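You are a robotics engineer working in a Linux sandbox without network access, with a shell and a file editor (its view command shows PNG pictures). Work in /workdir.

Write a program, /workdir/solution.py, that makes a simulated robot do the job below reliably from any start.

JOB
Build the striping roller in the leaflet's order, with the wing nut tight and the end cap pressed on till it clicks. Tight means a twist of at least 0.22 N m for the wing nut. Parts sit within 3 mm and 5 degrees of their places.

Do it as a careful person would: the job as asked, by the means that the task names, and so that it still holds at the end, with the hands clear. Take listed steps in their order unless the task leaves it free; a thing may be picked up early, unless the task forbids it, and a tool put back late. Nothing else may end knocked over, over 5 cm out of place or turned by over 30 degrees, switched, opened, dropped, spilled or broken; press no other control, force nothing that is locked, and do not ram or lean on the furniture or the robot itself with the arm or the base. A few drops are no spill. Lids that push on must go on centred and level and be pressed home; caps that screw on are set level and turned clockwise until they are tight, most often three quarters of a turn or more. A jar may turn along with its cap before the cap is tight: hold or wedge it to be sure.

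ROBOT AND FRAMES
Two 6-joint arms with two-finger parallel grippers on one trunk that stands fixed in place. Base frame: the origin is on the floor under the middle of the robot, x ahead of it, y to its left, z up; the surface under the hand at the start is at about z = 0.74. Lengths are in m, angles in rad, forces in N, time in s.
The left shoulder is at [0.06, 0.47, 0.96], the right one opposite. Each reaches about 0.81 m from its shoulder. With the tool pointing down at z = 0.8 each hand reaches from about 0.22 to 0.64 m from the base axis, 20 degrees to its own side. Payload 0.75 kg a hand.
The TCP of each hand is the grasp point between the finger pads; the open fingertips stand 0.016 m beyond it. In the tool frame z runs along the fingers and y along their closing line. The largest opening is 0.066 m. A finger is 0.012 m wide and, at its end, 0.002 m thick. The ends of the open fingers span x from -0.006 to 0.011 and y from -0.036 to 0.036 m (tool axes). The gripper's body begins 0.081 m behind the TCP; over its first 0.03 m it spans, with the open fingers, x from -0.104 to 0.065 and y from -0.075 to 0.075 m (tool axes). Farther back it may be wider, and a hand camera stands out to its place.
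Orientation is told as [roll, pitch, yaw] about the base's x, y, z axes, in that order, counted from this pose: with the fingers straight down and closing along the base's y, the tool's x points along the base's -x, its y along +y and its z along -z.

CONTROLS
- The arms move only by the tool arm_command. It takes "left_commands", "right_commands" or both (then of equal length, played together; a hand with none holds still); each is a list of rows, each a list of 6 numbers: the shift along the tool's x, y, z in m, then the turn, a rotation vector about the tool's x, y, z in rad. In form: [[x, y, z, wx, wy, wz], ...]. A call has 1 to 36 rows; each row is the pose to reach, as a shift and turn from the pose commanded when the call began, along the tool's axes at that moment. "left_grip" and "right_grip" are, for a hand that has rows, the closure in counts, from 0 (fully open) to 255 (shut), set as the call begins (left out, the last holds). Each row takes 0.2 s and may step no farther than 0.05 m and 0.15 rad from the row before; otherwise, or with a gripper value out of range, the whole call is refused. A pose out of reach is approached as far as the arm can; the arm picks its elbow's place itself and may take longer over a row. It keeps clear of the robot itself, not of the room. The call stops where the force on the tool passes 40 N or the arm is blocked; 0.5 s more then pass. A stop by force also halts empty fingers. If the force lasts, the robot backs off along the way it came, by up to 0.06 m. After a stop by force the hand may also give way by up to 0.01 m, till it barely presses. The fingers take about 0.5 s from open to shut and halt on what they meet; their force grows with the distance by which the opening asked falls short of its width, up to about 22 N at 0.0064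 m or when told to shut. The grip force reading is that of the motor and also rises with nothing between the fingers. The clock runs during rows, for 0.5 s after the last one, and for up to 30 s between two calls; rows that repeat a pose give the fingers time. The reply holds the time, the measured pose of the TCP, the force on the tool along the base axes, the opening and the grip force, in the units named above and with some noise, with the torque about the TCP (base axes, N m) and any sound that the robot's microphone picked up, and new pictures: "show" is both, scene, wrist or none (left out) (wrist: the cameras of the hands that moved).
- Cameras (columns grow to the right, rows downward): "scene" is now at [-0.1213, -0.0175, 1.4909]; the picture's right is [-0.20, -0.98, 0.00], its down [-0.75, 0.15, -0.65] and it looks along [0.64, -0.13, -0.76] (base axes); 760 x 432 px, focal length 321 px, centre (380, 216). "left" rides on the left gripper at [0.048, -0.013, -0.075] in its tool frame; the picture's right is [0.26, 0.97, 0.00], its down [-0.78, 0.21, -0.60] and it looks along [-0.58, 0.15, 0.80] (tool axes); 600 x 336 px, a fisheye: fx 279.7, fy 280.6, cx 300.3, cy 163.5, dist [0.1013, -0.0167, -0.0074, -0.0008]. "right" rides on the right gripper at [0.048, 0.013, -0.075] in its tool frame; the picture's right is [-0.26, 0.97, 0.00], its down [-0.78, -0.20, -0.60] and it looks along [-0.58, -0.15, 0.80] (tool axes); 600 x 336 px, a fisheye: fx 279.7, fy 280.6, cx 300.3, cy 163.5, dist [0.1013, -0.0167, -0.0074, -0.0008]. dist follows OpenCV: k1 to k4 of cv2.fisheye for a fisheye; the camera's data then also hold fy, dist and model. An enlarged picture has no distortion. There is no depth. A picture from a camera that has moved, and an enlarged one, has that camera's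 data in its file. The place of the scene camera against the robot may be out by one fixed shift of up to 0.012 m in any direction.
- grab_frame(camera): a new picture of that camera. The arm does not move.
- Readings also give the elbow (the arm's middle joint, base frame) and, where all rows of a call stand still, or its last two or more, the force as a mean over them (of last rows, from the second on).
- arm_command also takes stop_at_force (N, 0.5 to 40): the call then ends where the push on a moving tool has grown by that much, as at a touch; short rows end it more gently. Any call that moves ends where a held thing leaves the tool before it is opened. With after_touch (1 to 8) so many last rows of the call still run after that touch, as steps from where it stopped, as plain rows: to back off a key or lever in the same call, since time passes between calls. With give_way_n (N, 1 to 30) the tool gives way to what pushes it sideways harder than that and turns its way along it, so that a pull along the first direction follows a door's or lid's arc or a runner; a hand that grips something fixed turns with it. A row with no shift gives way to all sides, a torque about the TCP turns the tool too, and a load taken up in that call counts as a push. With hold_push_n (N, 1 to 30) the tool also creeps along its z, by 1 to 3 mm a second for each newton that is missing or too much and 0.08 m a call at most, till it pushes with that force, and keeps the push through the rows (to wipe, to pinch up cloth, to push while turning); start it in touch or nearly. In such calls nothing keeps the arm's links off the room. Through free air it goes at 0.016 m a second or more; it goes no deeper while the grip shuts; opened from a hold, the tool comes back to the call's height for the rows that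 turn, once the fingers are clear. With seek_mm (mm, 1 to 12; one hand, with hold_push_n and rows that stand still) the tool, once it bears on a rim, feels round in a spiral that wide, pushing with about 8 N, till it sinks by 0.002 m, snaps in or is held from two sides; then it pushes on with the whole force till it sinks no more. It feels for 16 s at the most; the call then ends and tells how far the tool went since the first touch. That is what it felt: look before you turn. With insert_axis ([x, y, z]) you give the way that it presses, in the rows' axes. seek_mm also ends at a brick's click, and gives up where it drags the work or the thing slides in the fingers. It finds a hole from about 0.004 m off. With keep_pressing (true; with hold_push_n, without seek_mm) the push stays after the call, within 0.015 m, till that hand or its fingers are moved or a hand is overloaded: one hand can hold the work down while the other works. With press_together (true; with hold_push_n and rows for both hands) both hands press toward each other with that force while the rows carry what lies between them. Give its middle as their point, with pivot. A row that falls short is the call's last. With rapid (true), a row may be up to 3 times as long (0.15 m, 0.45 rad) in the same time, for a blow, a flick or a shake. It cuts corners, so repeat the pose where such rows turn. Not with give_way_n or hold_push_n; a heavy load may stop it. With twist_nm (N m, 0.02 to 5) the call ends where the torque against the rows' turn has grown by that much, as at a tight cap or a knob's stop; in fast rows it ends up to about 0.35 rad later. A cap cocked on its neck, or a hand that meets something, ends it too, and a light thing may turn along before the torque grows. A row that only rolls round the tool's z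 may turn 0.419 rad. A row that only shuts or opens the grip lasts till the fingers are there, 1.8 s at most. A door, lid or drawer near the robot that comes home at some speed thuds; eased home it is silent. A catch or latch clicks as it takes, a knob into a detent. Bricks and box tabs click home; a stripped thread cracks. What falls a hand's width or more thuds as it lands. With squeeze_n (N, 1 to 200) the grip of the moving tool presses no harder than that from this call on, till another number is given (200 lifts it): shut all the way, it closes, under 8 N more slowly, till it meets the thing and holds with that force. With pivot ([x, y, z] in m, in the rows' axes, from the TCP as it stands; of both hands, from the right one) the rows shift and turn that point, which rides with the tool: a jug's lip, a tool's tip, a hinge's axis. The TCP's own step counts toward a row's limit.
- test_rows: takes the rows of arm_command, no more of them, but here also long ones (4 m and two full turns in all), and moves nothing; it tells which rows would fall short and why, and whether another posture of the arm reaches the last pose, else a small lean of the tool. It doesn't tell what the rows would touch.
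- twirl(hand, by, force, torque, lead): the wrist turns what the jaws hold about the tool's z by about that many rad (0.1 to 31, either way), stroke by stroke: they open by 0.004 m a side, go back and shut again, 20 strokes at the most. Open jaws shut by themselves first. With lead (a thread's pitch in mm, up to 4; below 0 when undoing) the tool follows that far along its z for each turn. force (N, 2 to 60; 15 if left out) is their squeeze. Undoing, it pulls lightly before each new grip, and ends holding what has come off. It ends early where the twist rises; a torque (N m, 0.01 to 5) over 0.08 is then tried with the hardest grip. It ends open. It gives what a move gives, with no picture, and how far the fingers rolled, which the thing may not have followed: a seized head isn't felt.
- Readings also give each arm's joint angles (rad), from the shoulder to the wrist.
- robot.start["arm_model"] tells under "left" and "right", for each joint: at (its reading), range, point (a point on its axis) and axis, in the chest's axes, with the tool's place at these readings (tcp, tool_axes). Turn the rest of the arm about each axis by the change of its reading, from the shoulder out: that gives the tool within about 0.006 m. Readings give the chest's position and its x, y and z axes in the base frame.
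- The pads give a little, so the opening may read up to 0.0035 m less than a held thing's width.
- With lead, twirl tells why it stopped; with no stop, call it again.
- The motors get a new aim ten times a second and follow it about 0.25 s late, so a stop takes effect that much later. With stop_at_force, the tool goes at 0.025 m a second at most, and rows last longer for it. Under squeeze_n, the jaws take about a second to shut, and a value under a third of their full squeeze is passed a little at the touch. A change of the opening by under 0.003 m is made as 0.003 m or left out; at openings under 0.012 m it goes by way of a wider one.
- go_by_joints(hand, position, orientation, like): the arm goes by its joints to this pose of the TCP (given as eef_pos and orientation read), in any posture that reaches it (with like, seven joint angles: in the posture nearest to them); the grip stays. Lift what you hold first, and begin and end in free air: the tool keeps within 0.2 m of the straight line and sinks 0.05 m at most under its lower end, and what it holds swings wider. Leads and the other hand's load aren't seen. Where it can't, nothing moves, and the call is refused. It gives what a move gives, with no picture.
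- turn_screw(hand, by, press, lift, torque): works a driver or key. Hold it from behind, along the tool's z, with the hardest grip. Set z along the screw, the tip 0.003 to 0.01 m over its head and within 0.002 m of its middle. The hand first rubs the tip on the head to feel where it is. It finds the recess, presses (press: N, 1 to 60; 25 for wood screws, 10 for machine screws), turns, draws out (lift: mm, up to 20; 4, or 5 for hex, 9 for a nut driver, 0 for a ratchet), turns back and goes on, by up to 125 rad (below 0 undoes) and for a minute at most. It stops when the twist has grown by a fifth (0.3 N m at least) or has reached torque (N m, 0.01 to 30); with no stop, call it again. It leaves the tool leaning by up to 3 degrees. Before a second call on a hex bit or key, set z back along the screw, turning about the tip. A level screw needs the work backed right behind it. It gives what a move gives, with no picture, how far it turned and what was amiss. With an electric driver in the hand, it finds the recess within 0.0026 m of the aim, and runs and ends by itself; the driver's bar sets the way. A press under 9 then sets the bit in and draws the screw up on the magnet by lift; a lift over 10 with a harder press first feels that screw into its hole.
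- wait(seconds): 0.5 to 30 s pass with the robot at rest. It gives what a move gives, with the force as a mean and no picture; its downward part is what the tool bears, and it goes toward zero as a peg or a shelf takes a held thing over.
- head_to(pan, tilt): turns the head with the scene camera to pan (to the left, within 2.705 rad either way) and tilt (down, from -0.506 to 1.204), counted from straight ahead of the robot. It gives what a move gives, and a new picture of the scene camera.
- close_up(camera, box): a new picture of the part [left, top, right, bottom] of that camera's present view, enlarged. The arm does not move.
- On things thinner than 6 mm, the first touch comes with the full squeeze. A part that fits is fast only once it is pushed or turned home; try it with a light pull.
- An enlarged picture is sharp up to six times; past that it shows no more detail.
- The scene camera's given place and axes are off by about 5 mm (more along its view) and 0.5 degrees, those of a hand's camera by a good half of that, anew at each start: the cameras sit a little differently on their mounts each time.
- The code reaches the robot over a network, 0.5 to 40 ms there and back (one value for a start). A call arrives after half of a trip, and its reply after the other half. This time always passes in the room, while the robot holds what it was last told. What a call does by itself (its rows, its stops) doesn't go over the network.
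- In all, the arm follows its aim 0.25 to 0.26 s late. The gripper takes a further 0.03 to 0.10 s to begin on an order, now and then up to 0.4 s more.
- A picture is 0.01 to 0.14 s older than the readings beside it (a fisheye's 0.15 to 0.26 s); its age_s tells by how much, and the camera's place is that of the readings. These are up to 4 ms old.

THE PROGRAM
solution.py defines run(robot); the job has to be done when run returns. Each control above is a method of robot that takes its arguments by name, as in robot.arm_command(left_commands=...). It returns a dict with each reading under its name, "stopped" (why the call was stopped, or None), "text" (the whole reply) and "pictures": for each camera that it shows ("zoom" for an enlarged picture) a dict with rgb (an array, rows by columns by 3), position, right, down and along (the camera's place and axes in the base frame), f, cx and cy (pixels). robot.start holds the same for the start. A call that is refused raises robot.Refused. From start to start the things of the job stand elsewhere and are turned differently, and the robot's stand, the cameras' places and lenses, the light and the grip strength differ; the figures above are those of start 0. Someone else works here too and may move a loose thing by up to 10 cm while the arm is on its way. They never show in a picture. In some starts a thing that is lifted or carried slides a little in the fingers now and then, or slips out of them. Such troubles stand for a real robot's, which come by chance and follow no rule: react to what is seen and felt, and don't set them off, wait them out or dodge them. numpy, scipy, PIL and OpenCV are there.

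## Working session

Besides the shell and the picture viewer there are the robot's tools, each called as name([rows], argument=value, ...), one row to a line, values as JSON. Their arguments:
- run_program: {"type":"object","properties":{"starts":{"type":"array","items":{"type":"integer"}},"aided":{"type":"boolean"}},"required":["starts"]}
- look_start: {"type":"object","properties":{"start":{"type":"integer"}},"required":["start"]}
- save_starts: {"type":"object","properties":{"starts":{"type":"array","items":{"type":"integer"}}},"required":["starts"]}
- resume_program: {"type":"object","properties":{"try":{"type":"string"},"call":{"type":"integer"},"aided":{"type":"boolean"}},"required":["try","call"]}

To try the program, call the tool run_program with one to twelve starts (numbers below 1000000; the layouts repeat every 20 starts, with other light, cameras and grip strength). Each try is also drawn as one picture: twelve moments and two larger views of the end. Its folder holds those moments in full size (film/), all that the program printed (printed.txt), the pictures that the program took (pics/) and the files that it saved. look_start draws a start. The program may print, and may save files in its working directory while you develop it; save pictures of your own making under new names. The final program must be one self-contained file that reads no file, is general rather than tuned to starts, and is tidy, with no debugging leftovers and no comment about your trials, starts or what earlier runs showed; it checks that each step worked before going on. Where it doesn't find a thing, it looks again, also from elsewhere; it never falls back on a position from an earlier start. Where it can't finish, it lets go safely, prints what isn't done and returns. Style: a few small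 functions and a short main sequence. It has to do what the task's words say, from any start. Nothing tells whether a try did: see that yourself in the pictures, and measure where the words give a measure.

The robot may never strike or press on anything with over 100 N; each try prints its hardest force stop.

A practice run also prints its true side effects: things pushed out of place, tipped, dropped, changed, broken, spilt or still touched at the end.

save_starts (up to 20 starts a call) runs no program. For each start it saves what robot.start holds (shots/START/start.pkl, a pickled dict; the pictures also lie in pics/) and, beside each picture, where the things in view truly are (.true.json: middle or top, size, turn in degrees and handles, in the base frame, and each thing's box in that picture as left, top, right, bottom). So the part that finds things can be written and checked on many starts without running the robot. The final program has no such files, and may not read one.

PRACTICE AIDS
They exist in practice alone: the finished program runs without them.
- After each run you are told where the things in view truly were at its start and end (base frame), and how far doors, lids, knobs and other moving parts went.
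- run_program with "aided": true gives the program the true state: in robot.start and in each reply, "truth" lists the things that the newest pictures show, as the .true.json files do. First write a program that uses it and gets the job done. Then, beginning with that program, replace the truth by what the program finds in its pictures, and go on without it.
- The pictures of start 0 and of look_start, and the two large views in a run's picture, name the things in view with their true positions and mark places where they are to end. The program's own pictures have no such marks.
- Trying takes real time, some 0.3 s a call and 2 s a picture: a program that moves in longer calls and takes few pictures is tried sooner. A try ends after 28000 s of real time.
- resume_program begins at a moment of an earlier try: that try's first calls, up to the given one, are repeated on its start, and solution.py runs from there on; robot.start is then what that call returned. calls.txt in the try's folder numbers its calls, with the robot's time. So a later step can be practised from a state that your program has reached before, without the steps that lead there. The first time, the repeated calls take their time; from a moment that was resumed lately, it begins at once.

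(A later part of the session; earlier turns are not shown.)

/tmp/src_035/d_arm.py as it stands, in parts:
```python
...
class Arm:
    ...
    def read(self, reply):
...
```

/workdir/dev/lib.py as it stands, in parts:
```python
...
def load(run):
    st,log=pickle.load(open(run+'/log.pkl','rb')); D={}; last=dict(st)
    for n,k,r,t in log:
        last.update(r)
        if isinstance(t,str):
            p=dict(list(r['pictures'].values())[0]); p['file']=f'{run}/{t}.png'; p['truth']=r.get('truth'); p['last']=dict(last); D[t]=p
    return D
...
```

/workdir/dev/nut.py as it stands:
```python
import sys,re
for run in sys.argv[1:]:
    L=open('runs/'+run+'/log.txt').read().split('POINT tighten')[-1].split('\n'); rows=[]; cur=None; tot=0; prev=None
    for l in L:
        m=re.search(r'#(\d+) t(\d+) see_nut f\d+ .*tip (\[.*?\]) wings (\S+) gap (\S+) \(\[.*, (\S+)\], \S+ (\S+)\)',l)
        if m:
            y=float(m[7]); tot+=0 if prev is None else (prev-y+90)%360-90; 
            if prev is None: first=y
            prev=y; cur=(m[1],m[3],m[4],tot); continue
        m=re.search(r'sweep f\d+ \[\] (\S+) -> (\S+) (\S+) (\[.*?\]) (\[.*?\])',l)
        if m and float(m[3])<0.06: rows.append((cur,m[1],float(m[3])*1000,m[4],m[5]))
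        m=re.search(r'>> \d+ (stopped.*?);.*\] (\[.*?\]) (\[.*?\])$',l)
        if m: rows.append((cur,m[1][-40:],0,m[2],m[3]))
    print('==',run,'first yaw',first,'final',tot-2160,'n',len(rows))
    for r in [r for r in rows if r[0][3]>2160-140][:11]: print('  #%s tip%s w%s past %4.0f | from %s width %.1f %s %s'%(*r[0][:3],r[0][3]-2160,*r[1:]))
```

```bash
cd /workdir; python3 dev/nut.py 038_start18 038_start20 038_start22 038_start25 038_start26 038_start27 038_start29 2>&1 | head -150
```

```text
== 038_start18 first yaw -3.0 final -26.0 n 50
  #950 tip[0.8, -2.4, 4.4] w51 past  -91 | from 38 width 15.8 [-10.4, -11.9, 0.8] [0.19, 0.02, 0.2]
  #955 tip[0.3, -3.5, 3.2] w-15 past  -27 | from -1 width 16.8 [-9.3, -12.4, -0.1] [0.18, 0.0, 0.27]
  #958 tip[0.8, -1.6, 2.6] w-43 past    2 | from 38 width 16.3 [-8.5, -10.9, -1.0] [0.12, -0.03, 0.34]
  #961 tip[-0.2, -2.0, 2.8] w-50 past    8 | from ight hand): the held thing left the tool width 0.0 [-1.6, -0.8, -0.3] [-0.09, 0.03, 0.0]
  #969 tip[0.3, 2.8, 4.7] w-16 past  -26 | from -0 width 16.6 [-8.7, -10.4, 0.5] [0.15, -0.03, 0.32]
  #972 tip[-0.5, -2.3, 3.8] w-43 past    3 | from ight hand): the held thing left the tool width 0.0 [-2.2, -1.7, -0.4] [-0.07, 0.02, 0.0]
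  #980 tip[0.2, 1.8, 6.5] w-9 past  -33 | from 7 width 16.2 [-8.9, -10.2, 1.3] [0.19, -0.03, 0.32]
  #983 tip[0.8, -0.9, 3.2] w-48 past    7 | from ight hand): the held thing left the tool width 0.0 [-1.2, 0.4, 0.8] [-0.07, 0.01, 0.01]
  #991 tip[0.4, 2.6, 5.0] w-15 past  -26 | from 1 width 16.8 [-6.8, -10.0, 0.1] [0.17, -0.05, 0.3]
  #994 tip[-0.1, -2.9, 2.8] w-42 past    2 | from ight hand): the held thing left the tool width 0.0 [-3.6, -2.0, 0.6] [0.0, -0.06, -0.04]
  #1002 tip[-0.7, 1.8, 4.7] w13 past  -55 | from 29 width 16.6 [-11.2, -11.8, -0.1] [0.11, -0.07, 0.29]
== 038_start20 first yaw -9.0 final 1.0 n 50
  #1136 tip[1.3, -4.4, 1.1] w48 past  -98 | from 38 width 15.7 [-9.9, -12.2, -0.5] [0.25, -0.1, 0.16]
  #1141 tip[-1.7, -2.0, 3.2] w-17 past  -34 | from -3 width 15.5 [-9.9, -11.6, -0.1] [0.22, -0.09, 0.25]
  #1144 tip[0.2, -4.7, 2.9] w-56 past    7 | from ight hand): the held thing left the tool width 0.0 [3.3, 5.3, 3.1] [-0.4, 0.04, -0.33]
  #1152 tip[-1.1, 3.2, 5.6] w-80 past   29 | from ight hand): the held thing left the tool width 0.0 [2.4, 3.5, 0.3] [-0.09, 0.11, -0.17]
  #1158 tip[-3.1, -5.1, 1.7] w-78 past   26 | from ight hand): the held thing left the tool width 0.0 [-4.2, -5.9, -1.3] [0.2, -0.17, 0.21]
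  #1166 tip[1.4, -3.9, 3.5] w-57 past    8 | from ight hand): the held thing left the tool width 0.0 [7.8, 9.8, 3.7] [-0.24, -0.06, -0.17]
  #1172 tip[1.6, -4.2, 2.4] w-56 past    6 | from ight hand): the held thing left the tool width 0.0 [-1.0, 0.2, -0.7] [0.06, -0.03, 0.03]
  #1178 tip[1.0, -6.9, 3.0] w-58 past    8 | from ight hand): the held thing left the tool width 0.0 [-2.8, -4.2, -1.0] [0.12, -0.08, 0.02]
  #1186 tip[-1.2, 6.2, 6.0] w-90 past   39 | from ight hand): the held thing left the tool width 0.0 [4.0, 4.6, 0.4] [-0.05, 0.21, -0.02]
  #1194 tip[0.7, -6.2, 2.2] w-57 past    6 | from ight hand): the held thing left the tool width 0.0 [-1.1, -1.5, 0.2] [0.17, -0.06, 0.1]
  #1200 tip[-0.4, -5.5, 4.3] w-60 past    7 | from ight hand): the held thing left the tool width 0.0 [3.5, 4.2, -0.3] [0.06, 0.16, -0.01]
== 038_start22 first yaw -17.0 final 16.0 n 54
  #1132 tip[-0.1, -2.2, 3.9] w50 past -102 | from 38 width 16.0 [-10.4, -12.9, 0.7] [0.19, 0.02, 0.18]
  #1137 tip[0.6, -4.8, 3.4] w-14 past  -40 | from 1 width 16.3 [-10.3, -13.1, -0.3] [0.18, -0.03, 0.33]
  #1142 tip[0.6, 0.4, 5.0] w-49 past   -3 | from ight hand): the held thing left the tool width 0.0 [-4.3, -3.2, 1.1] [0.05, -0.3, -0.14]
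  #1148 tip[-0.1, -2.3, 1.7] w-53 past    0 | from ight hand): the held thing left the tool width 0.0 [1.4, 3.4, 2.0] [-0.34, -0.03, -0.28]
  #1156 tip[-0.6, 2.8, 7.0] w-68 past   15 | from ight hand): the held thing left the tool width 0.0 [-4.6, -4.5, 1.7] [0.09, -0.24, 0.04]
  #1162 tip[-1.5, -5.2, 1.4] w-67 past   15 | from ight hand): the held thing left the tool width 0.0 [-4.2, -4.1, 0.2] [0.06, -0.27, -0.02]
  #1168 tip[1.1, -4.8, 3.8] w-69 past   15 | from ight hand): the held thing left the tool width 0.0 [-3.5, -3.5, 0.5] [0.05, -0.24, 0.01]
  #1174 tip[-0.3, -3.2, 3.5] w-69 past   16 | from ight hand): the held thing left the tool width 0.0 [-3.6, -3.0, 1.3] [0.06, -0.3, 0.01]
  #1180 tip[0.1, -4.2, 4.2] w-72 past   17 | from ight hand): the held thing left the tool width 0.0 [-3.8, -4.2, 1.7] [0.04, -0.23, -0.01]
  #1186 tip[-0.9, -2.3, 5.3] w-71 past   17 | from ight hand): the held thing left the tool width 0.0 [-3.3, -3.5, 1.0] [0.03, -0.26, -0.07]
  #1192 tip[0.8, -3.3, 4.7] w-70 past   17 | from ight hand): the held thing left the tool width 0.0 [-4.3, -5.2, 1.6] [0.09, -0.18, 0.04]
== 038_start25 first yaw -1.0 final -7.0 n 50
  #1043 tip[-0.5, -2.6, 5.2] w47 past  -86 | from 38 width 16.0 [-8.8, -10.8, 0.3] [0.14, 0.02, 0.12]
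  #1048 tip[0.3, -3.4, 3.9] w-15 past  -23 | from -1 width 16.4 [-9.0, -11.9, 0.3] [0.23, -0.01, 0.29]
  #1051 tip[-1.0, -3.2, 2.8] w-54 past   13 | from ight hand): the held thing left the tool width 0.0 [3.1, 3.2, 1.0] [-0.12, 0.09, -0.23]
  #1057 tip[-0.7, -4.1, 1.9] w-62 past   24 | from ight hand): the held thing left the tool width 0.0 [-2.2, -2.0, 2.2] [-0.18, -0.14, -0.16]
  #1065 tip[0.2, 2.4, 4.9] w-70 past   31 | from ight hand): the held thing left the tool width 0.0 [-5.1, -5.4, -0.8] [0.15, -0.18, 0.09]
  #1073 tip[-0.6, 3.9, 3.2] w-38 past   -2 | from -20 width 16.0 [-10.0, -11.0, -0.3] [0.21, -0.04, 0.28]
  #1076 tip[-1.1, -3.7, 4.8] w-57 past   16 | from ight hand): the held thing left the tool width 0.0 [1.4, 1.2, -0.2] [0.04, 0.11, 0.05]
  #1084 tip[0.8, 4.8, 4.4] w-34 past   -4 | from -17 width 16.0 [-7.5, -9.8, 1.3] [0.2, -0.01, 0.23]
  #1087 tip[-1.4, -3.3, 4.5] w-57 past   16 | from ight hand): the held thing left the tool width 0.0 [-0.7, 0.1, 1.5] [-0.14, 0.07, -0.03]
  #1095 tip[-0.6, 4.4, 4.2] w-33 past   -7 | from -15 width 16.0 [-9.3, -10.4, -0.6] [0.18, 0.01, 0.26]
  #1098 tip[0.2, -3.7, 5.0] w-55 past   17 | from ight hand): the held thing left the tool width 0.0 [-1.5, -2.5, -0.3] [-0.03, -0.27, 0.0]
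== 038_start26 first yaw -12.0 final 6.0 n 51
  #1109 tip[-1.5, -4.2, 3.4] w44 past  -97 | from 38 width 15.6 [-9.6, -11.3, 0.0] [0.25, 0.02, 0.15]
  #1114 tip[-2.2, -3.1, 2.6] w-17 past  -35 | from -2 width 15.8 [-9.9, -12.4, 0.3] [0.21, -0.06, 0.22]
  #1117 tip[-0.8, -3.2, 2.0] w-54 past    4 | from ight hand): the held thing left the tool width 0.0 [2.4, 2.5, 0.5] [-0.03, 0.1, -0.07]
  #1123 tip[-0.1, -4.8, 4.2] w-57 past    6 | from ight hand): the held thing left the tool width 0.0 [7.1, 8.7, 4.8] [-0.26, 0.08, -0.4]
  #1131 tip[-0.9, 2.8, 7.7] w-79 past   26 | from ight hand): the held thing left the tool width 0.0 [2.0, 2.3, 0.8] [0.01, 0.15, 0.0]
  #1139 tip[0.3, -3.1, 3.4] w-58 past    6 | from 37 width 16.1 [-2.5, -1.7, -0.3] [-0.15, 0.25, -0.17]
  #1142 tip[-0.3, -5.0, 2.3] w-59 past    9 | from 38 width 15.6 [-8.0, -6.7, 1.6] [-0.15, -0.06, -0.1]
  #1145 tip[0.6, -4.7, 4.2] w-60 past    9 | from ight hand): the held thing left the tool width 0.0 [7.0, 9.0, 4.5] [-0.27, 0.13, -0.41]
  #1153 tip[-1.0, 3.3, 6.2] w-87 past   34 | from 8 width 15.8 [-9.3, -10.8, 0.7] [0.24, -0.03, 0.28]
  #1156 tip[-0.6, -5.4, 0.9] w-59 past    6 | from 38 width 15.8 [-10.5, -11.6, 0.4] [0.24, -0.07, 0.22]
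  #1159 tip[0.3, -5.3, 3.4] w-59 past    8 | from ight hand): the held thing left the tool width 0.0 [8.5, 9.9, 4.6] [-0.24, 0.17, -0.43]
== 038_start27 first yaw -9.0 final -13.0 n 47
  #983 tip[0.7, -4.8, 1.5] w46 past  -95 | from 38 width 15.8 [-10.2, -11.7, -0.5] [0.26, 0.01, 0.19]
  #988 tip[-0.3, -3.5, 2.8] w-17 past  -30 | from -2 width 16.0 [-9.2, -12.0, 0.0] [0.28, -0.03, 0.32]
  #991 tip[0.8, -3.1, 4.1] w-55 past    8 | from ight hand): the held thing left the tool width 0.0 [7.6, 6.7, 2.0] [-0.22, 0.03, -0.22]
  #999 tip[-0.1, 3.9, 5.5] w-65 past   17 | from ight hand): the held thing left the tool width 0.0 [-2.7, -3.6, -0.7] [0.17, -0.25, 0.12]
  #1007 tip[-1.2, 3.2, 3.3] w-36 past  -12 | from -21 width 16.2 [-2.9, -4.0, -0.3] [0.27, -0.05, 0.27]
  #1010 tip[-0.9, -4.8, 4.8] w-56 past    5 | from 38 width 15.8 [-9.7, -11.2, -1.5] [0.26, 0.0, 0.33]
  #1013 tip[-0.9, -4.8, 3.6] w-61 past   10 | from ight hand): the held thing left the tool width 0.0 [-0.7, -0.3, 3.7] [-0.35, -0.15, -0.43]
  #1021 tip[0.6, 4.4, 6.0] w-72 past   25 | from ight hand): the held thing left the tool width 0.0 [7.6, 7.6, 2.4] [-0.27, 0.02, -0.22]
  #1029 tip[-0.8, -4.4, 4.3] w-62 past   13 | from ight hand): the held thing left the tool width 0.0 [7.4, 8.4, 2.7] [-0.32, 0.02, -0.33]
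  #1037 tip[-0.2, 4.4, 5.8] w-68 past   20 | from ight hand): the held thing left the tool width 0.0 [-1.1, -0.1, 1.3] [-0.42, -0.11, -0.31]
  #1045 tip[-0.1, 1.0, 4.1] w-37 past  -11 | from -21 width 16.0 [-8.0, -10.9, -0.9] [0.29, -0.06, 0.28]
== 038_start29 first yaw -20.0 final 107.0 n 40
  #1555 tip[-0.4, -3.2, 4.6] w54 past -113 | from 42 width 15.7 [-11.6, -12.2, 0.2] [0.06, -0.05, 0.08]
  #1560 tip[0.4, -1.8, 2.8] w-23 past  -36 | from -9 width 16.2 [-11.2, -12.8, 0.1] [0.14, -0.09, 0.23]
  #1563 tip[-4.7, -4.5, 1.3] w-59 past   -1 | from 38 width 15.8 [-10.4, -12.5, 0.2] [0.19, 0.05, 0.25]
  #1566 tip[-1.8, -4.6, 2.9] w-55 past    5 | from ight hand): the held thing left the tool width 0.0 [-9.1, -11.2, 0.0] [-0.05, -0.13, -0.12]
  #1576 tip[-1.3, 2.2, 4.4] w83 past   36 | from ight hand): the held thing left the tool width 0.0 [0.8, -0.7, -0.7] [0.13, -0.01, 0.11]
  #1585 tip[-2.1, -6.0, 1.8] w-62 past    8 | from 28 width 15.8 [-10.2, -11.5, -0.1] [0.06, 0.13, 0.08]
  #1590 tip[0.2, 3.2, 7.5] w-63 past    7 | from ight hand): the held thing left the tool width 0.0 [-6.7, -6.4, -0.2] [0.1, -0.2, 0.14]
  #1598 tip[-0.6, -2.6, 4.4] w-62 past    6 | from 35 width 16.6 [-0.8, 0.0, 2.4] [-0.13, 0.02, -0.24]
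  #1603 tip[0.9, 4.9, 7.5] w-63 past    9 | from 29 width 15.8 [-10.4, -12.6, 1.2] [0.02, -0.14, 0.06]
  #1606 tip[1.1, -4.2, 1.5] w-56 past    7 | from 42 width 25.3 [-9.7, -12.9, -1.0] [0.21, -0.15, 0.26]
  #1611 tip[1.9, 3.8, 6.8] w14 past  107 | from 29 width 6.7 [-8.1, -10.2, 3.7] [0.04, -0.02, 0.18]
```

```bash
cd /workdir; sed -n '/POINT tighten/,$p' runs/038_start18/log.txt | awk '/#950 /,0' | head -70 | cut -c1-260
```

```text
  #950 t1319 see_nut f456 [0.42, 0.48, 0.7, 0.61] [0.5, -0.7, -0.0] tip [0.8, -2.4, 4.4] wings 51 gap -0.6 ([0.604, -0.039, 0.908], 0, 88.0)
  #951 t1324 sweep f460 [] 38 -> -38 0.0158 [-10.4, -11.9, 0.8] [0.19, 0.02, 0.2]
  #952 t1326 sweep f460 [] -38 -> -10 0.0659 [10.5, 9.1, -2.2] [-0.19, 0.08, -0.06]
  #953 t1326 see_nut f460 [0.48, 0.45, 0.69, 0.6] [0.3, 0.5, -0.8] tip [0.8, -1.7, 5.9] wings -16 gap -0.6 ([0.604, -0.039, 0.908], 0, 24.0)
  #954 t1328 sweep f464 [] -10 -> -1 0.0659 [7.5, 6.1, -3.1] [-0.04, -0.06, 0.03]
  #955 t1328 see_nut f464 [0.47, 0.53, 0.67, 0.6] [-0.0, 1.2, 0.1] tip [0.3, -3.5, 3.2] wings -15 gap -0.5 ([0.604, -0.039, 0.908], 0, 24.0)
  #956 t1331 sweep f468 [] -1 -> -38 0.0168 [-9.3, -12.4, -0.1] [0.18, 0.0, 0.27]
  #957 t1335 sweep f468 [] -38 -> 38 0.0659 [-12.9, -6.0, 0.0] [-0.05, -0.14, -0.13]
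  #958 t1335 see_nut f468 [0.63, 0.6, 0.63, 0.54] [0.5, -1.1, -0.0] tip [0.8, -1.6, 2.6] wings -43 gap -0.7 ([0.604, -0.039, 0.908], 0, -5.0)
  #959 t1340 sweep f472 [] 38 -> -38 0.0163 [-8.5, -10.9, -1.0] [0.12, -0.03, 0.34]
  #960 t1344 sweep f472 [] -38 -> 38 0.0659 [-12.5, -6.1, -0.3] [-0.02, -0.16, -0.08]
  #961 t1344 see_nut f472 [0.62, 0.63, 0.63, 0.52] [1.8, -0.9, 0.6] tip [-0.2, -2.0, 2.8] wings -50 gap -0.8 ([0.605, -0.039, 0.908], 0, -11.0)
   >> 962 stopped in row 10 (right hand): the held thing left the tool; the commanded pose is now the measured one ['stopped in row 10 (right hand): the held thing left the tool; the commanded pose is now the measured one'] [-1.6, -0.8, -0.3] [-0.09, 0.03, 0.0
  #962 t1347 sweep HITCH stopped in row 10 (right hand): the held thing left the tool; the commanded pose is now the measured one fits 476 []
  #966 t1353 sweep f476 [] 0 -> 38 0.0658 [-12.0, -5.6, -0.4] [0.0, -0.12, -0.13]
  #967 t1353 see_nut f476 [0.44, 0.29, 0.64, 0.54] [0.0, 0.8, -0.9] tip [-0.2, -3.7, 5.5] wings -15 gap -0.6 ([0.604, -0.038, 0.908], 0, 23.0)
  #968 t1355 sweep f480 [] 38 -> -0 0.0658 [11.0, 8.1, -2.8] [-0.05, 0.2, -0.01]
  #969 t1355 see_nut f480 [0.28, 0.55, 0.68, 0.6] [-0.4, 0.1, 0.4] tip [0.3, 2.8, 4.7] wings -16 gap -0.5 ([0.604, -0.038, 0.908], 0, 23.0)
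  #970 t1358 sweep f484 [] -0 -> -38 0.0166 [-8.7, -10.4, 0.5] [0.15, -0.03, 0.32]
  #971 t1362 sweep f484 [] -38 -> 38 0.0656 [-12.7, -6.6, -0.3] [-0.05, -0.15, -0.14]
  #972 t1362 see_nut f484 [0.63, 0.6, 0.6, 0.53] [-0.3, -0.5, -0.4] tip [-0.5, -2.3, 3.8] wings -43 gap -0.6 ([0.604, -0.039, 0.908], 0, -6.0)
   >> 973 stopped in row 9 (right hand): the held thing left the tool; the commanded pose is now the measured one ['stopped in row 9 (right hand): the held thing left the tool; the commanded pose is now the measured one'] [-2.2, -1.7, -0.4] [-0.07, 0.02, 0.0]
  #973 t1366 sweep HITCH stopped in row 9 (right hand): the held thing left the tool; the commanded pose is now the measured one fits 488 []
  #977 t1371 sweep f488 [] 0 -> 38 0.0659 [-13.1, -6.8, 0.5] [-0.08, -0.14, -0.1]
  #978 t1371 see_nut f488 [0.46, 0.65, 0.66, 0.58] [0.0, -0.9, 1.5] tip [0.7, -1.8, 2.4] wings -8 gap -0.6 ([0.605, -0.04, 0.908], 0, 30.0)
  #979 t1373 sweep f492 [] 38 -> 7 0.0659 [11.5, 7.4, -1.5] [-0.04, 0.19, 0.0]
  #980 t1373 see_nut f492 [0.44, 0.53, 0.69, 0.59] [-0.4, 0.8, -0.9] tip [0.2, 1.8, 6.5] wings -9 gap -0.5 ([0.605, -0.04, 0.908], 0, 30.0)
  #981 t1376 sweep f496 [] 7 -> -38 0.0162 [-8.9, -10.2, 1.3] [0.19, -0.03, 0.32]
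  #982 t1380 sweep f496 [] -38 -> 38 0.0659 [-11.8, -5.5, 0.1] [-0.05, -0.16, -0.1]
  #983 t1380 see_nut f496 [0.63, 0.66, 0.66, 0.54] [-0.6, -1.4, 0.1] tip [0.8, -0.9, 3.2] wings -48 gap -0.4 ([0.605, -0.04, 0.908], 0, -10.0)
   >> 984 stopped in row 10 (right hand): the held thing left the tool; the commanded pose is now the measured one ['stopped in row 10 (right hand): the held thing left the tool; the commanded pose is now the measured one'] [-1.2, 0.4, 0.8] [-0.07, 0.01, 0.01]
  #984 t1384 sweep HITCH stopped in row 10 (right hand): the held thing left the tool; the commanded pose is now the measured one fits 500 []
  #988 t1389 sweep f500 [] 0 -> 38 0.0659 [-13.0, -5.7, 1.1] [-0.03, -0.17, -0.1]
  #989 t1389 see_nut f500 [0.46, 0.45, 0.63, 0.58] [0.3, 0.8, -0.0] tip [0.2, -2.7, 3.2] wings -14 gap -0.6 ([0.604, -0.039, 0.908], 0, 23.0)
  #990 t1391 sweep f504 [] 38 -> 1 0.0659 [10.8, 8.6, -1.4] [-0.04, 0.17, 0.03]
  #991 t1391 see_nut f504 [0.48, 0.4, 0.69, 0.61] [-0.3, 0.4, -0.2] tip [0.4, 2.6, 5.0] wings -15 gap -0.5 ([0.604, -0.039, 0.908], 0, 23.0)
  #992 t1395 sweep f508 [] 1 -> -38 0.0168 [-6.8, -10.0, 0.1] [0.17, -0.05, 0.3]
  #993 t1399 sweep f508 [] -38 -> 38 0.0658 [-13.5, -6.3, 0.2] [0.07, -0.07, -0.1]
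  #994 t1399 see_nut f508 [0.62, 0.56, 0.63, 0.53] [0.6, 0.4, 0.9] tip [-0.1, -2.9, 2.8] wings -42 gap -0.7 ([0.604, -0.039, 0.908], 0, -5.0)
   >> 995 stopped in row 9 (right hand): the held thing left the tool; the commanded pose is now the measured one ['stopped in row 9 (right hand): the held thing left the tool; the commanded pose is now the measured one'] [-3.6, -2.0, 0.6] [0.0, -0.06, -0.04]
  #995 t1402 sweep HITCH stopped in row 9 (right hand): the held thing left the tool; the commanded pose is now the measured one fits 512 []
  #999 t1408 sweep f512 [] 0 -> 38 0.0658 [-12.7, -6.6, 1.2] [0.0, -0.15, -0.09]
  #1000 t1408 see_nut f512 [0.44, 0.41, 0.68, 0.59] [-0.5, -0.9, -0.5] tip [-0.2, -3.1, 5.0] wings 14 gap -0.7 ([0.605, -0.04, 0.908], 0, 52.0)
  #1001 t1409 sweep f516 [] 38 -> 29 0.0658 [14.3, 7.1, -3.0] [0.02, 0.13, 0.13]
  #1002 t1409 see_nut f516 [0.39, 0.52, 0.66, 0.56] [-0.4, 0.3, -0.3] tip [-0.7, 1.8, 4.7] wings 13 gap -0.5 ([0.605, -0.04, 0.908], 0, 52.0)
  #1003 t1413 sweep f520 [] 29 -> -38 0.0166 [-11.2, -11.8, -0.1] [0.11, -0.07, 0.29]
  #1004 t1418 sweep f520 [] -38 -> 38 0.0659 [-13.3, -5.9, 0.5] [-0.03, -0.15, -0.11]
  #1005 t1418 see_nut f520 [0.61, 0.55, 0.61, 0.54] [0.9, -1.4, 0.1] tip [-1.1, -1.4, 3.2] wings -44 gap -0.7 ([0.605, -0.04, 0.908], 0, -7.0)
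   >> 1006 stopped in row 9 (right hand): the held thing left the tool; the commanded pose is now the measured one ['stopped in row 9 (right hand): the held thing left the tool; the commanded pose is now the measured one'] [-4.9, -2.8, 0.2] [0.05, -0.28, -0.05
  #1006 t1421 sweep HITCH stopped in row 9 (right hand): the held thing left the tool; the commanded pose is now the measured one fits 524 []
  #1010 t1426 sweep f524 [] 0 -> 38 0.0658 [-12.6, -6.2, -0.4] [-0.03, -0.16, -0.12]
  #1011 t1426 see_nut f524 [0.42, 0.59, 0.62, 0.57] [0.3, 0.2, -0.0] tip [-0.5, -3.0, 3.2] wings -7 gap -0.6 ([0.605, -0.039, 0.908], 0, 31.0)
  #1012 t1428 sweep f528 [] 38 -> 8 0.0658 [11.5, 8.5, -2.6] [-0.01, 0.18, 0.04]
  #1013 t1428 see_nut f528 [0.46, 0.57, 0.71, 0.61] [-0.1, 1.8, -0.2] tip [-0.3, 1.2, 5.4] wings -7 gap -0.4 ([0.605, -0.039, 0.908], 0, 31.0)
  #1014 t1432 sweep f532 [] 8 -> -38 0.0166 [-8.8, -10.5, 1.1] [0.19, -0.03, 0.28]
  #1015 t1436 sweep f532 [] -38 -> 38 0.0659 [-13.5, -7.1, -0.2] [-0.02, -0.15, -0.11]
  #1016 t1436 see_nut f532 [0.62, 0.58, 0.61, 0.53] [0.4, -0.8, 0.0] tip [0.0, -3.0, 3.1] wings -44 gap -0.7 ([0.605, -0.039, 0.908], 0, -7.0)
   >> 1017 stopped in row 9 (right hand): the held thing left the tool; the commanded pose is now the measured one ['stopped in row 9 (right hand): the held thing left the tool; the commanded pose is now the measured one'] [-7.7, -4.3, 0.2] [0.04, -0.2, -0.03]
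  #1017 t1439 sweep HITCH stopped in row 9 (right hand): the held thing left the tool; the commanded pose is now the measured one fits 536 []
  #1021 t1445 sweep f536 [] 0 -> 38 0.0659 [-11.9, -6.5, 0.6] [0.0, -0.15, -0.1]
  #1022 t1445 see_nut f536 [0.47, 0.36, 0.63, 0.58] [0.3, -0.5, 0.1] tip [-0.2, -2.9, 3.1] wings -9 gap -0.6 ([0.605, -0.039, 0.908], 0, 28.0)
  #1023 t1448 sweep f540 [] 38 -> 6 0.0659 [12.0, 7.4, -3.0] [-0.02, 0.15, 0.02]
  #1024 t1448 see_nut f540 [0.45, 0.58, 0.69, 0.59] [-0.2, 1.3, 0.0] tip [-0.7, 1.9, 5.3] wings -10 gap -0.5 ([0.605, -0.039, 0.908], 0, 28.0)
  #1025 t1451 sweep f544 [] 6 -> -38 0.0166 [-7.7, -9.4, -0.1] [0.13, -0.04, 0.32]
  #1026 t1455 sweep f544 [] -38 -> 38 0.0658 [-12.3, -5.7, -0.5] [-0.01, -0.16, -0.13]
  #1027 t1455 see_nut f544 [0.62, 0.58, 0.59, 0.52] [-0.2, -0.4, -0.4] tip [0.7, -2.2, 3.1] wings -43 gap -0.7 ([0.604, -0.039, 0.908], 0, -5.0)
   >> 1028 stopped in row 10 (right hand): the held thing left the tool; the commanded pose is now the measured one ['stopped in row 10 (right hand): the held thing left the tool; the commanded pose is now the measured one'] [-0.5, -0.6, 0.8] [-0.08, 0.08, 0.0
  #1028 t1458 sweep HITCH stopped in row 10 (right hand): the held thing left the tool; the commanded pose is now the measured one fits 548 []
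  #1032 t1464 sweep f548 [] 0 -> 38 0.0658 [-12.7, -6.7, 0.1] [-0.04, -0.14, -0.08]
  #1033 t1464 see_nut f548 [0.46, 0.38, 0.65, 0.57] [0.2, 0.4, 0.5] tip [0.6, -2.9, 3.0] wings -15 gap -0.6 ([0.604, -0.038, 0.908], 0, 23.0)
```

```bash
cd /workdir; python3 - <<'E'
import pickle,numpy as np
np.set_printoptions(precision=3,suppress=True,linewidth=200)
st,log=pickle.load(open('runs/038_start18/log.pkl','rb'))
for i in range(955,972):
    n,k,r,_=log[i]
    if n=='close_up': 
        T=[t for t in r.get('truth',[]) if t['name']=='wing nut']
        print(i+1,n,r['clock'],T and (T[0]['centre'],T[0]['yaw'])); continue
    print(i+1,n,{a:(len(b) if 'commands' in a else b) for a,b in k.items() if a not in('like',)},r['clock'],r['stopped'])
    print('    ',r['right_eef_pos'],np.degrees(r['right_orientation']),r['right_gripper_width'],r['right_gripper_force'],r['right_contact_force'],r['right_wrist_torque'], np.degrees(r['right_joint angles']))
print(log[961][2]['text'])
E
```

```text
956 arm_command {'twist_nm': 0.5, 'right_grip': 255, 'right_commands': 11} 1331.2 None
     [0.6065, -0.0493, 0.9144] [  0.115 -47.842  -0.401] 0.0168 27.6 [-9.3, -12.4, -0.1] [0.18, 0.0, 0.27] [ 46.581  55.921   0.     39.992 -41.196  55.119  62.281]
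957 arm_command {'right_grip': 0, 'right_commands': 16} 1335.3 None
     [0.6086, -0.0482, 0.919] [  2.636 -49.79   73.797] 0.0659 0.1 [-12.9, -6.0, 0.0] [-0.05, -0.14, -0.13] [ 27.903  57.009   0.     37.873  44.003  56.608 -62.682]Traceback (most recent call last):
  File "<stdin>", line 8, in <module>
KeyError: 'clock'
```

```bash
cd /workdir; cat > /tmp/calls.py <<'E'
import pickle,sys,numpy as np
np.set_printoptions(precision=1,suppress=True,linewidth=200)
st,log=pickle.load(open('runs/'+sys.argv[1]+'/log.pkl','rb'))
side=sys.argv[4] if len(sys.argv)>4 else 'right'; name=sys.argv[5] if len(sys.argv)>5 else 'wing nut'
for i in range(int(sys.argv[2])-1,int(sys.argv[3])):
    n,k,r,_=log[i]
    if n=='close_up': 
        T=[t for t in r.get('truth',[]) if t['name']==name]
        print(i+1,n,k['camera'],[(t['centre'],t['yaw'],t['tilt']) for t in T]); continue
    print(i+1,n,{a:(len(b) if 'commands' in a else b) for a,b in k.items() if a not in('like','position','orientation')},r['clock'],r['stopped'] or '')
    print('    ',1000*np.array(r[side+'_eef_pos']),np.degrees(r[side+'_orientation']),r[side+'_gripper_width'],r[side+'_gripper_force'],r[side+'_contact_force'],r[side+'_wrist_torque'], np.degrees(r[side+'_joint angles']))
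E
python3 /tmp/calls.py 038_start18 957 978; python3 /tmp/calls.py 038_start20 1141 1166
```

```text
957 arm_command {'right_grip': 0, 'right_commands': 16} 1335.3 
     [608.6 -48.2 919. ] [  2.6 -49.8  73.8] 0.0659 0.1 [-12.9, -6.0, 0.0] [-0.05, -0.14, -0.13] [ 27.9  57.    0.   37.9  44.   56.6 -62.7]
958 close_up right [([0.604, -0.039, 0.908], -5.0, 0)]
959 arm_command {'twist_nm': 0.5, 'right_grip': 255, 'right_commands': 16} 1339.5 
     [606.1 -49.6 914.2] [  0.1 -47.7   0. ] 0.0163 28.6 [-8.5, -10.9, -1.0] [0.12, -0.03, 0.34] [ 46.5  55.4   0.   40.9 -41.1  54.5  62.2]
960 arm_command {'right_grip': 0, 'right_commands': 16} 1343.7 
     [609.2 -48.3 919.8] [  2.5 -49.8  73.9] 0.0659 0.0 [-12.5, -6.1, -0.3] [-0.02, -0.16, -0.08] [ 27.9  57.1   0.   37.4  43.8  56.8 -62.5]
961 close_up right [([0.605, -0.039, 0.908], -11.0, 0)]
962 arm_command {'twist_nm': 0.5, 'right_grip': 255, 'right_commands': 16} 1347.0 stopped in row 10 (right hand): the held thing left the tool; the commanded pose is now the measured one
     [605.2 -47.7 914.8] [  2.8 -48.7  41.1] 0.0158 27.6 [-1.6, -0.8, -0.3] [-0.09, 0.03, 0.0] [ 35.8  44.6   0.   61.8  15.8  26.  -17.8]
963 arm_command {'right_grip': 0, 'right_commands': 4} 1348.9 
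     [604.8 -47.7 914.8] [  2.8 -48.5  41.3] 0.0658 0.2 [-0.7, -0.9, -0.5] [-0.04, 0.06, 0.02] [ 35.8  44.7   0.   61.7  15.8  26.4 -17.9]
964 arm_command {'right_commands': 1} 1349.8 
     [604.1 -47.9 925.3] [  3.  -47.1  41.3] 0.0658 0.1 [1.4, 0.4, -3.4] [0.08, -0.13, 0.0] [ 35.8  44.4   0.   59.4  13.9  30.2 -15.9]
965 go_by_joints {'hand': 'right'} 1350.7 
     [605.6 -48.7 944.9] [  2.3 -48.6  36.3] 0.0658 0.0 [12.0, 7.8, -2.4] [0.0, 0.14, -0.01] [37.2 42.5  0.  59.8  3.2 29.2 -2.2]
966 arm_command {'right_grip': 0, 'right_commands': 7} 1352.6 
     [608.5 -49.3 921.6] [  3.  -49.8  73.5] 0.0658 0.2 [-12.0, -5.6, -0.4] [0.0, -0.12, -0.13] [ 27.8  56.6   0.   38.2  44.1  56.8 -62.6]
967 close_up right [([0.604, -0.038, 0.908], 23.0, 0)]
968 arm_command {'right_grip': 0, 'right_commands': 7} 1354.8 
     [604.7 -48.  914.9] [  2.3 -48.7  36.1] 0.0658 0.2 [11.0, 8.1, -2.8] [-0.05, 0.2, -0.01] [37.4 44.2  0.  62.6  3.4 24.5 -2.3]
969 close_up right [([0.604, -0.038, 0.908], 23.0, 0)]
970 arm_command {'twist_nm': 0.5, 'right_grip': 255, 'right_commands': 11} 1358.1 
     [606.9 -49.6 916.1] [  0.2 -48.   -0.4] 0.0166 28.1 [-8.7, -10.4, 0.5] [0.15, -0.03, 0.32] [ 46.6  55.5   0.   40.4 -41.4  54.8  62.4]
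971 arm_command {'right_grip': 0, 'right_commands': 16} 1362.2 
     [607.6 -49.3 919.9] [  2.5 -49.7  74. ] 0.0656 0.1 [-12.7, -6.6, -0.3] [-0.05, -0.15, -0.14] [ 27.9  56.4   0.   38.8  44.   56.4 -63.1]
972 close_up right [([0.604, -0.039, 0.908], -6.0, 0)]
973 arm_command {'twist_nm': 0.5, 'right_grip': 255, 'right_commands': 16} 1365.5 stopped in row 9 (right hand): the held thing left the tool; the commanded pose is now the measured one
     [604.2 -48.2 915.5] [  2.9 -48.8  47.3] 0.0157 27.6 [-2.2, -1.7, -0.4] [-0.07, 0.02, 0.0] [ 34.1  45.2   0.   60.7  26.8  29.3 -32.7]
974 arm_command {'right_grip': 0, 'right_commands': 4} 1367.0 
     [604.2 -48.1 915.6] [  2.7 -48.8  47.5] 0.0659 0.1 [-1.5, -1.1, 0.1] [-0.06, 0.06, 0.04] [ 34.1  45.2   0.   60.7  26.8  29.3 -32.8]
975 arm_command {'right_commands': 1} 1367.8 
     [602.7 -49.  927. ] [  3.3 -47.5  47.2] 0.0659 0.0 [1.5, 1.1, -3.2] [0.12, -0.07, -0.05] [ 34.1  44.6   0.   58.8  24.2  32.7 -29.8]
976 go_by_joints {'hand': 'right'} 1368.9 
     [605.3 -48.6 943.3] [  2.4 -48.6  35.9] 0.0659 0.0 [12.2, 9.3, -0.5] [-0.04, 0.15, 0.0] [37.3 42.5  0.  60.1  2.8 28.8 -1.6]
977 arm_command {'right_grip': 0, 'right_commands': 7} 1370.9 
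     [608.7 -48.6 920. ] [  2.8 -49.9  73.7] 0.0659 0.0 [-13.1, -6.8, 0.5] [-0.08, -0.14, -0.1] [ 27.8  56.9   0.   38.   44.2  56.7 -62.8]
978 close_up right [([0.605, -0.04, 0.908], 30.0, 0)]
1141 close_up right [([0.604, -0.039, 0.908], 25.0, 0)]
1142 arm_command {'twist_nm': 0.8999999999999999, 'right_grip': 255, 'right_commands': 11} 1448.5 
     [600.8 -51.2 912.4] [  6.5 -45.1  -4.6] 0.0155 32.3 [-9.9, -11.6, -0.1] [0.22, -0.09, 0.25] [ 45.6  52.2   0.   46.4 -37.3  50.5  63.7]
1143 arm_command {'right_grip': 0, 'right_commands': 16} 1452.7 
     [614.6 -58.6 929.9] [  8.6 -52.8  68.4] 0.0657 0.1 [-15.9, -6.4, -0.6] [-0.01, -0.14, -0.17] [ 25.9  56.9   0.   37.8  49.   58.2 -63.5]
1144 close_up right [([0.604, -0.039, 0.908], -16.0, 0)]
1145 arm_command {'twist_nm': 0.8999999999999999, 'right_grip': 255, 'right_commands': 16} 1456.5 stopped in row 13 (right hand): the held thing left the tool; the commanded pose is now the measured one
     [601.  -51.9 914.4] [  9.3 -46.2  10.3] 0.0263 33.5 [3.3, 5.3, 3.1] [-0.4, 0.04, -0.33] [ 41.6  45.1   0.   60.2 -25.7  32.   43.8]
1146 arm_command {'right_grip': 0, 'right_commands': 4} 1458.3 
     [601.1 -52.1 914.3] [  9.6 -46.1  10. ] 0.0659 0.0 [6.3, 5.8, -0.4] [-0.09, 0.19, -0.09] [ 41.5  45.    0.   60.2 -25.6  31.9  44. ]
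1147 arm_command {'right_commands': 1} 1459.0 
     [598.8 -53.6 926.3] [  8.5 -44.9  10.9] 0.0659 0.1 [0.5, -0.1, -4.7] [0.09, -0.14, 0.05] [ 41.5  44.3   0.   58.6 -23.1  35.4  40.9]
1148 go_by_joints {'hand': 'right'} 1460.3 
     [608.2 -60.9 950.3] [  9.6 -49.   29.8] 0.0659 0.1 [12.7, 8.8, -0.7] [-0.16, 0.13, 0.03] [35.1 40.7  0.  62.5 12.1 27.8 -7.3]
1149 arm_command {'right_grip': 0, 'right_commands': 7} 1462.3 
     [613.5 -58.6 929.1] [  8.9 -52.9  68.2] 0.0659 0.1 [-15.2, -6.5, -0.6] [-0.03, -0.12, -0.15] [ 25.9  56.6   0.   38.5  49.5  58.  -64. ]
1150 close_up right [([0.604, -0.039, 0.908], -38.0, 0)]
1151 arm_command {'right_grip': 0, 'right_commands': 5} 1464.0 
     [607.  -55.6 925. ] [  9.9 -50.9  46.1] 0.0659 0.0 [9.0, 4.2, -2.3] [0.06, 0.1, 0.05] [ 31.   45.2   0.   60.3  41.4  33.6 -46.5]
1152 close_up right [([0.604, -0.039, 0.908], -38.0, 0)]
1153 arm_command {'twist_nm': 0.8999999999999999, 'right_grip': 255, 'right_commands': 13} 1467.5 stopped in row 10 (right hand): the held thing left the tool; the commanded pose is now the measured one
     [602.9 -52.3 920.6] [  9.8 -47.3  11.6] 0.0256 32.9 [2.4, 3.5, 0.3] [-0.09, 0.11, -0.17] [ 41.1  44.2   0.   61.2 -24.5  30.1  41.4]
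1154 arm_command {'right_grip': 0, 'right_commands': 4} 1469.0 
     [602.6 -52.1 920.3] [  9.6 -47.2  12.2] 0.0657 0.1 [0.8, 1.3, 0.0] [0.03, 0.1, -0.04] [ 41.   44.2   0.   61.1 -23.8  30.   40.4]
1155 arm_command {'right_commands': 1} 1469.7 
     [601.1 -53.5 932. ] [  8.5 -45.9  12.9] 0.0657 0.0 [0.1, 0.3, -3.9] [0.1, -0.13, 0.09] [ 41.   43.6   0.   59.2 -21.6  33.8  37.7]
1156 go_by_joints {'hand': 'right'} 1471.0 
     [609.4 -61.5 949.6] [ 10.  -48.7  29.3] 0.0657 0.1 [12.1, 7.2, 0.3] [-0.15, 0.15, 0.05] [35.  41.   0.  62.1 12.3 28.3 -7.2]
1157 arm_command {'right_grip': 0, 'right_commands': 4} 1472.4 
     [611.6 -60.4 923. ] [ 10.  -50.4  43.9] 0.0657 0.1 [-10.1, -5.7, 0.3] [0.02, -0.14, -0.11] [ 30.9  45.2   0.   60.4  39.1  32.5 -43.2]
1158 close_up right [([0.605, -0.038, 0.908], -35.0, 0)]
1159 arm_command {'twist_nm': 0.8999999999999999, 'right_grip': 255, 'right_commands': 13} 1476.3 stopped in row 13 (right hand): the held thing left the tool; the commanded pose is now the measured one
     [603.  -51.  912.9] [  6.6 -45.2  -4.5] 0.0157 32.6 [-4.2, -5.9, -1.3] [0.2, -0.17, 0.21] [ 45.5  52.6   0.   45.5 -37.   50.6  63.1]
1160 arm_command {'right_grip': 0, 'right_commands': 4} 1477.8 
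     [603.3 -50.7 912.2] [  6.5 -45.5  -4.3] 0.0657 0.1 [-0.4, 0.2, -0.6] [0.17, -0.05, 0.13] [ 45.5  52.5   0.   45.8 -37.4  50.2  63.2]
1161 arm_command {'right_commands': 1} 1478.5 
     [602.7 -52.  926.2] [  5.  -44.7  -3.2] 0.0657 0.1 [-1.5, 0.1, -3.2] [0.11, -0.15, 0.1] [ 45.5  52.6   0.   42.7 -35.5  53.8  60. ]
1162 go_by_joints {'hand': 'right'} 1480.1 
     [610.7 -60.8 951.3] [  9.8 -48.8  29.5] 0.0657 0.1 [13.2, 9.2, -0.7] [-0.12, 0.13, 0.04] [35.  41.2  0.  61.4 11.8 28.6 -6.8]
1163 arm_command {'right_grip': 0, 'right_commands': 5} 1481.6 
     [610.2 -57.2 927. ] [  9.9 -50.9  47.1] 0.0657 0.1 [-11.2, -5.4, 0.5] [-0.03, -0.18, -0.12] [ 30.5  45.8   0.   58.7  41.6  35.2 -47.3]
1164 close_up right [([0.605, -0.038, 0.908], -17.0, 0)]
1165 arm_command {'right_grip': 0, 'right_commands': 4} 1483.1 
     [615.1 -56.4 929.7] [  8.8 -52.6  67.7] 0.0657 0.0 [-15.9, -6.5, 0.4] [-0.03, -0.14, -0.16] [ 26.1  57.    0.   37.5  48.6  57.8 -62.5]
1166 close_up right [([0.605, -0.038, 0.908], -17.0, 0)]
```

```bash
cd /workdir; ls runs | sed 's/_start.*//' | sort | uniq -c | tail -20; python3 - <<'E'
import re,glob
for f in sorted(glob.glob('runs/03[0-9]_*/log.txt')):
    s=open(f).read()
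    if 'POINT tighten' not in s: continue
    a,b=s.rsplit('POINT tighten',1)
    g=re.findall(r'gauge .*\(\[(.*?)\], (\S+), (\S+)\)',a)
    d=re.findall(r'depth_on_axle .*\(\[(.*?)\], (\S+), (\S+)\)',a)
    n=re.findall(r'see_nut .*wings (\S+) gap (\S+) \(\[.*?, (\S+)\], \S+ (\S+)\)',b.split('POINT end cap')[0])
    ys=[float(x[3]) for x in n]; zs=[float(x[2]) for x in n]
    tot=[0]
    for p,q in zip(ys,ys[1:]): tot.append(tot[-1]+(p-q+90)%360-90)
    late=[int(y) for y,t in zip(ys,tot) if t>2160-100]
    late=[y for i,y in enumerate(late) if i==0 or abs(y-late[i-1])>1]
    print(f[5:-8],'gauge',g[-1][2] if g else None,'dep',d[-1][0][-5:] if d else None,d[-1][2] if d else None,'first',ys[:1],zs[:1],'late',late[:12])
E
```

```text
      1 018
      1 019
      1 020
      1 021
      2 022
      3 023
      3 024
      1 025
      1 026
      1 027
      1 028
      1 029
      6 030
      3 031
      3 032
      4 033
      6 034
      8 035
      3 037
     12 038
032_start1 gauge 39.0 dep 0.916 44.0 first [44.0] [0.916] late [100, 44, 48, 44, 47, 44, 46, 44, 49, 44, 47, 44]
032_start7 gauge 35.0 dep 0.916 36.0 first [36.0] [0.916] late [95, 35]
035_start10 gauge 48.0 dep None None first [48.0] [0.916] late []
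035_start11 gauge 58.0 dep None None first [58.0] [0.916] late [100, 30, 17]
035_start12 gauge 58.0 dep None None first [58.0] [0.916] late [99, 32, 23]
035_start13 gauge 42.0 dep None None first [42.0] [0.916] late [97, 30, 18, 15, 12, 11]
035_start15 gauge 36.0 dep None None first [36.0] [0.916] late [95, 27, 14, 11]
035_start17 gauge 55.0 dep None None first [55.0] [0.916] late [102, 32, 22, 15, 13, 4, 9, 12]
037_start18 gauge 54.0 dep 0.916 22.0 first [22.0] [0.916] late []
037_start20 gauge -133.0 dep 0.916 -164.0 first [-164.0] [0.916] late []
038_start18 gauge 32.0 dep 0.916 -3.0 first [-3.0] [0.916] late [88, 24, -5, -11, 23, -6, 30, -10, 23, -5, 52, -7]
038_start20 gauge 28.0 dep 0.916 -9.0 first [-9.0] [0.916] late [89, 25, -16, -38, -35, -17, -15, -17, -48, -15, -13, -8]
038_start22 gauge 18.0 dep 0.916 -17.0 first [-17.0] [0.916] late [23, -14, -17, -32, -32, -29, -31, -33]
038_start25 gauge 35.0 dep 0.916 -1.0 first [-1.0] [0.916] late [85, 22, -14, -25, -32, 1, -17, 3, -17, 6, -18, 7]
038_start26 gauge 26.0 dep 0.916 -12.0 first [-12.0] [0.916] late [85, 23, -16, -18, -38, -18, -21, -46, -18, -20, -42, -20]
038_start27 gauge 28.0 dep 0.916 -9.0 first [-9.0] [0.916] late [86, 21, -17, -26, 3, -14, -19, -34, -22, -29, 2, -14]
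038_start29 gauge 16.0 dep 0.916 -20.0 first [-20.0] [0.916] late [16, -19, -25, -56, -28, -29, -27, -127]
```

```bash
cd /workdir; sed -n '/POINT tighten/,$p' runs/038_start29/log.txt | awk '/#1600 /,0' | head -40 | cut -c1-230; grep -h "heard" runs/03*/log.txt | sed 's/.*heard/heard/' | cut -c1-60 | sed 's/\].*//' | sort | uniq -c
```

```text
  #1600 t2154 sweep f1289 [] -42 -> 42 0.0659 [-14.9, -6.9, -0.3] [-0.02, -0.15, -0.12]
  #1601 t2154 see_nut f1289 [0.5, 0.65, 0.62, 0.5] [-1.0, 1.2, 0.0] tip [0.5, -5.2, 2.9] wings -66 gap -0.4 ([0.604, -0.039, 0.908], 0, -29.0)
  #1602 t2156 sweep f1293 [] 42 -> 29 0.0659 [13.6, 7.9, -2.0] [0.03, 0.09, 0.13]
  #1603 t2156 see_nut f1293 [0.55, 0.61, 0.62, 0.51] [-0.7, -1.5, -1.5] tip [0.9, 4.9, 7.5] wings -63 gap -0.5 ([0.604, -0.039, 0.908], 0, -29.0)
  #1604 t2159 sweep f1297 [] 29 -> -42 0.0158 [-10.4, -12.6, 1.2] [0.02, -0.14, 0.06]
  #1605 t2165 sweep f1297 [] -42 -> 42 0.0659 [-12.3, -5.6, -0.3] [0.07, -0.07, -0.06]
  #1606 t2165 see_nut f1297 [0.51, 0.62, 0.63, 0.53] [0.3, 1.1, 1.0] tip [1.1, -4.2, 1.5] wings -56 gap -0.7 ([0.604, -0.039, 0.908], 0, -27.0)
  #1607 t2170 sweep f1301 [] 42 -> -42 0.0253 [-9.7, -12.9, -1.0] [0.21, -0.15, 0.26]
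  #1608 t2175 sweep f1301 [] -42 -> 42 0.0659 [-14.4, -7.2, -0.6] [0.04, -0.08, -0.06]
  #1609 t2175 see_nut f1301 [0.34, 0.46, 0.65, 0.54] [0.2, 0.2, 0.3] tip [-0.4, -4.7, 3.5] wings 14 gap -0.7 ([0.605, -0.039, 0.908], 0, -127.0)
  #1610 t2176 sweep f1305 [] 42 -> 29 0.0659 [15.1, 7.6, -1.5] [-0.09, 0.08, 0.11]
  #1611 t2176 see_nut f1305 [0.3, 0.5, 0.57, 0.55] [0.0, -1.8, -1.1] tip [1.9, 3.8, 6.8] wings 14 gap -0.6 ([0.605, -0.039, 0.908], 0, -127.0)
  #1612 t2181 sweep f1309 [] 29 -> -42 0.0067 [-8.1, -10.2, 3.7] [0.04, -0.02, 0.18]
  #1613 t2185 sweep f1309 [] -42 -> 38 0.0659 [-13.0, -6.4, 0.5] [0.0, -0.11, -0.11]
  #1614 t2185 see_nut f1309 [0.32, 0.32, 0.63, 0.57] [0.2, 0.6, 1.7] tip [-0.4, -3.3, 0.4] wings 15 gap -0.6 ([0.605, -0.039, 0.908], 0, -127.0)
  #1615 t2186 sweep f1313 [] 38 -> 30 0.0659 [14.7, 7.5, -2.3] [-0.05, 0.09, 0.15]
  #1616 t2186 see_nut f1313 [0.35, 0.5, 0.58, 0.54] [-0.3, -1.3, -1.2] tip [-0.6, 3.0, 7.0] wings 15 gap -0.6 ([0.605, -0.039, 0.908], 0, -127.0)
  #1617 t2191 sweep f1317 [] 30 -> -42 0.0067 [-7.6, -10.2, 4.4] [0.07, -0.05, 0.18]
  #1618 t2195 sweep f1317 [] -42 -> 38 0.0659 [-13.9, -6.6, 0.2] [0.08, -0.06, -0.11]
  #1619 t2195 see_nut f1317 [0.27, 0.46, 0.64, 0.56] [-0.3, 1.6, 1.2] tip [-0.2, -5.3, 1.4] wings 15 gap -0.6 ([0.604, -0.039, 0.908], 0, -127.0)
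  #1620 t2196 sweep f1321 [] 38 -> 30 0.0659 [14.6, 8.3, -2.4] [0.03, 0.11, 0.1]
  #1621 t2196 see_nut f1321 [0.39, 0.48, 0.58, 0.54] [0.1, -0.2, -1.8] tip [0.0, 2.6, 6.8] wings 14 gap -0.6 ([0.604, -0.039, 0.908], 0, -127.0)
  #1622 t2201 sweep f1325 [] 30 -> -42 0.0067 [-8.0, -10.9, 4.7] [0.06, 0.01, 0.19]
  #1623 t2206 sweep f1325 [] -42 -> 38 0.0659 [-13.6, -6.2, 0.9] [-0.07, -0.11, -0.12]
  #1624 t2206 see_nut f1325 [0.27, 0.29, 0.65, 0.56] [0.3, 0.2, 1.3] tip [0.6, -3.3, 0.3] wings 15 gap -0.6 ([0.605, -0.039, 0.908], 0, -127.0)
  #1625 t2208 sweep f1329 [] 38 -> 30 0.0659 [15.9, 8.2, -1.5] [-0.01, 0.11, 0.11]
  #1626 t2208 see_nut f1329 [0.32, 0.47, 0.61, 0.55] [-0.1, -1.1, -1.1] tip [0.6, 1.9, 7.8] wings 15 gap -0.6 ([0.605, -0.039, 0.908], 0, -127.0)
  #1627 t2209 sweep f1333 [] 30 -> 30 0.0659 [14.1, 7.8, -1.3] [-0.12, 0.08, 0.08]
  #1628 t2209 see_nut f1333 [0.44, 0.34, 0.61, 0.55] [0.3, -1.3, -0.1] tip [-1.3, -2.0, 3.2] wings 14 gap -0.6 ([0.605, -0.039, 0.908], 0, -127.0)
  #1632 t2216 recover f1337 [] right
ENOUGH
POINT end cap #1632 t2216
  #1633 t2216 choose f1337 [] end cap right [0.4567 0.0753] 0.95 room 111.4 0
  #1636 t2222 first_look f1337 [0.87] [-15.3, -3.1, -0.9] [ 0.0293 -0.0071  0.9995]
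  #1647 t2233 check_load f1341 [0.8] 0.0146 [-0.2, 0.4, 2.8] ([0.432, 0.072, 0.81], 1, -135.0)
  #1647 t2233 pick f1337  [0.61, 0.55, 0.87, 0.86, 0.88, 0.89, 0.8]
  #1650 t2237 check_load f1342 [0.78] 0.0146 [0.0, 0.4, 2.6] ([0.613, -0.037, 0.965], 1, -153.0)
  #1652 t2241 axle_in f1343 [0.8] [0.6, 0.8, -0.2]
  #1655 t2242 gauge f1344 [0.74, 0.67, 0.93] e [2.9, 0.5] gap 10.5 lean [-3.0, 0.3] ([0.603, -0.041, 0.945], 4, -154.0)
  #1658 t2244 gauge f1347 [0.69, 0.7, 0.89] e [-0.2, -0.9] gap 7.8 lean [0.0, 0.6] ([0.604, -0.039, 0.942], 1, -153.0)
     12 heard: snap'
      1 heard: snap', 'stops so far: 1, the hardest at 40 N'
     48 heard: thud'
      1 heard: thud', 'stopped in row 5 (right hand): the held thing
      1 heard: thud', 'stops so far: 1, the hardest at 40 N'
```

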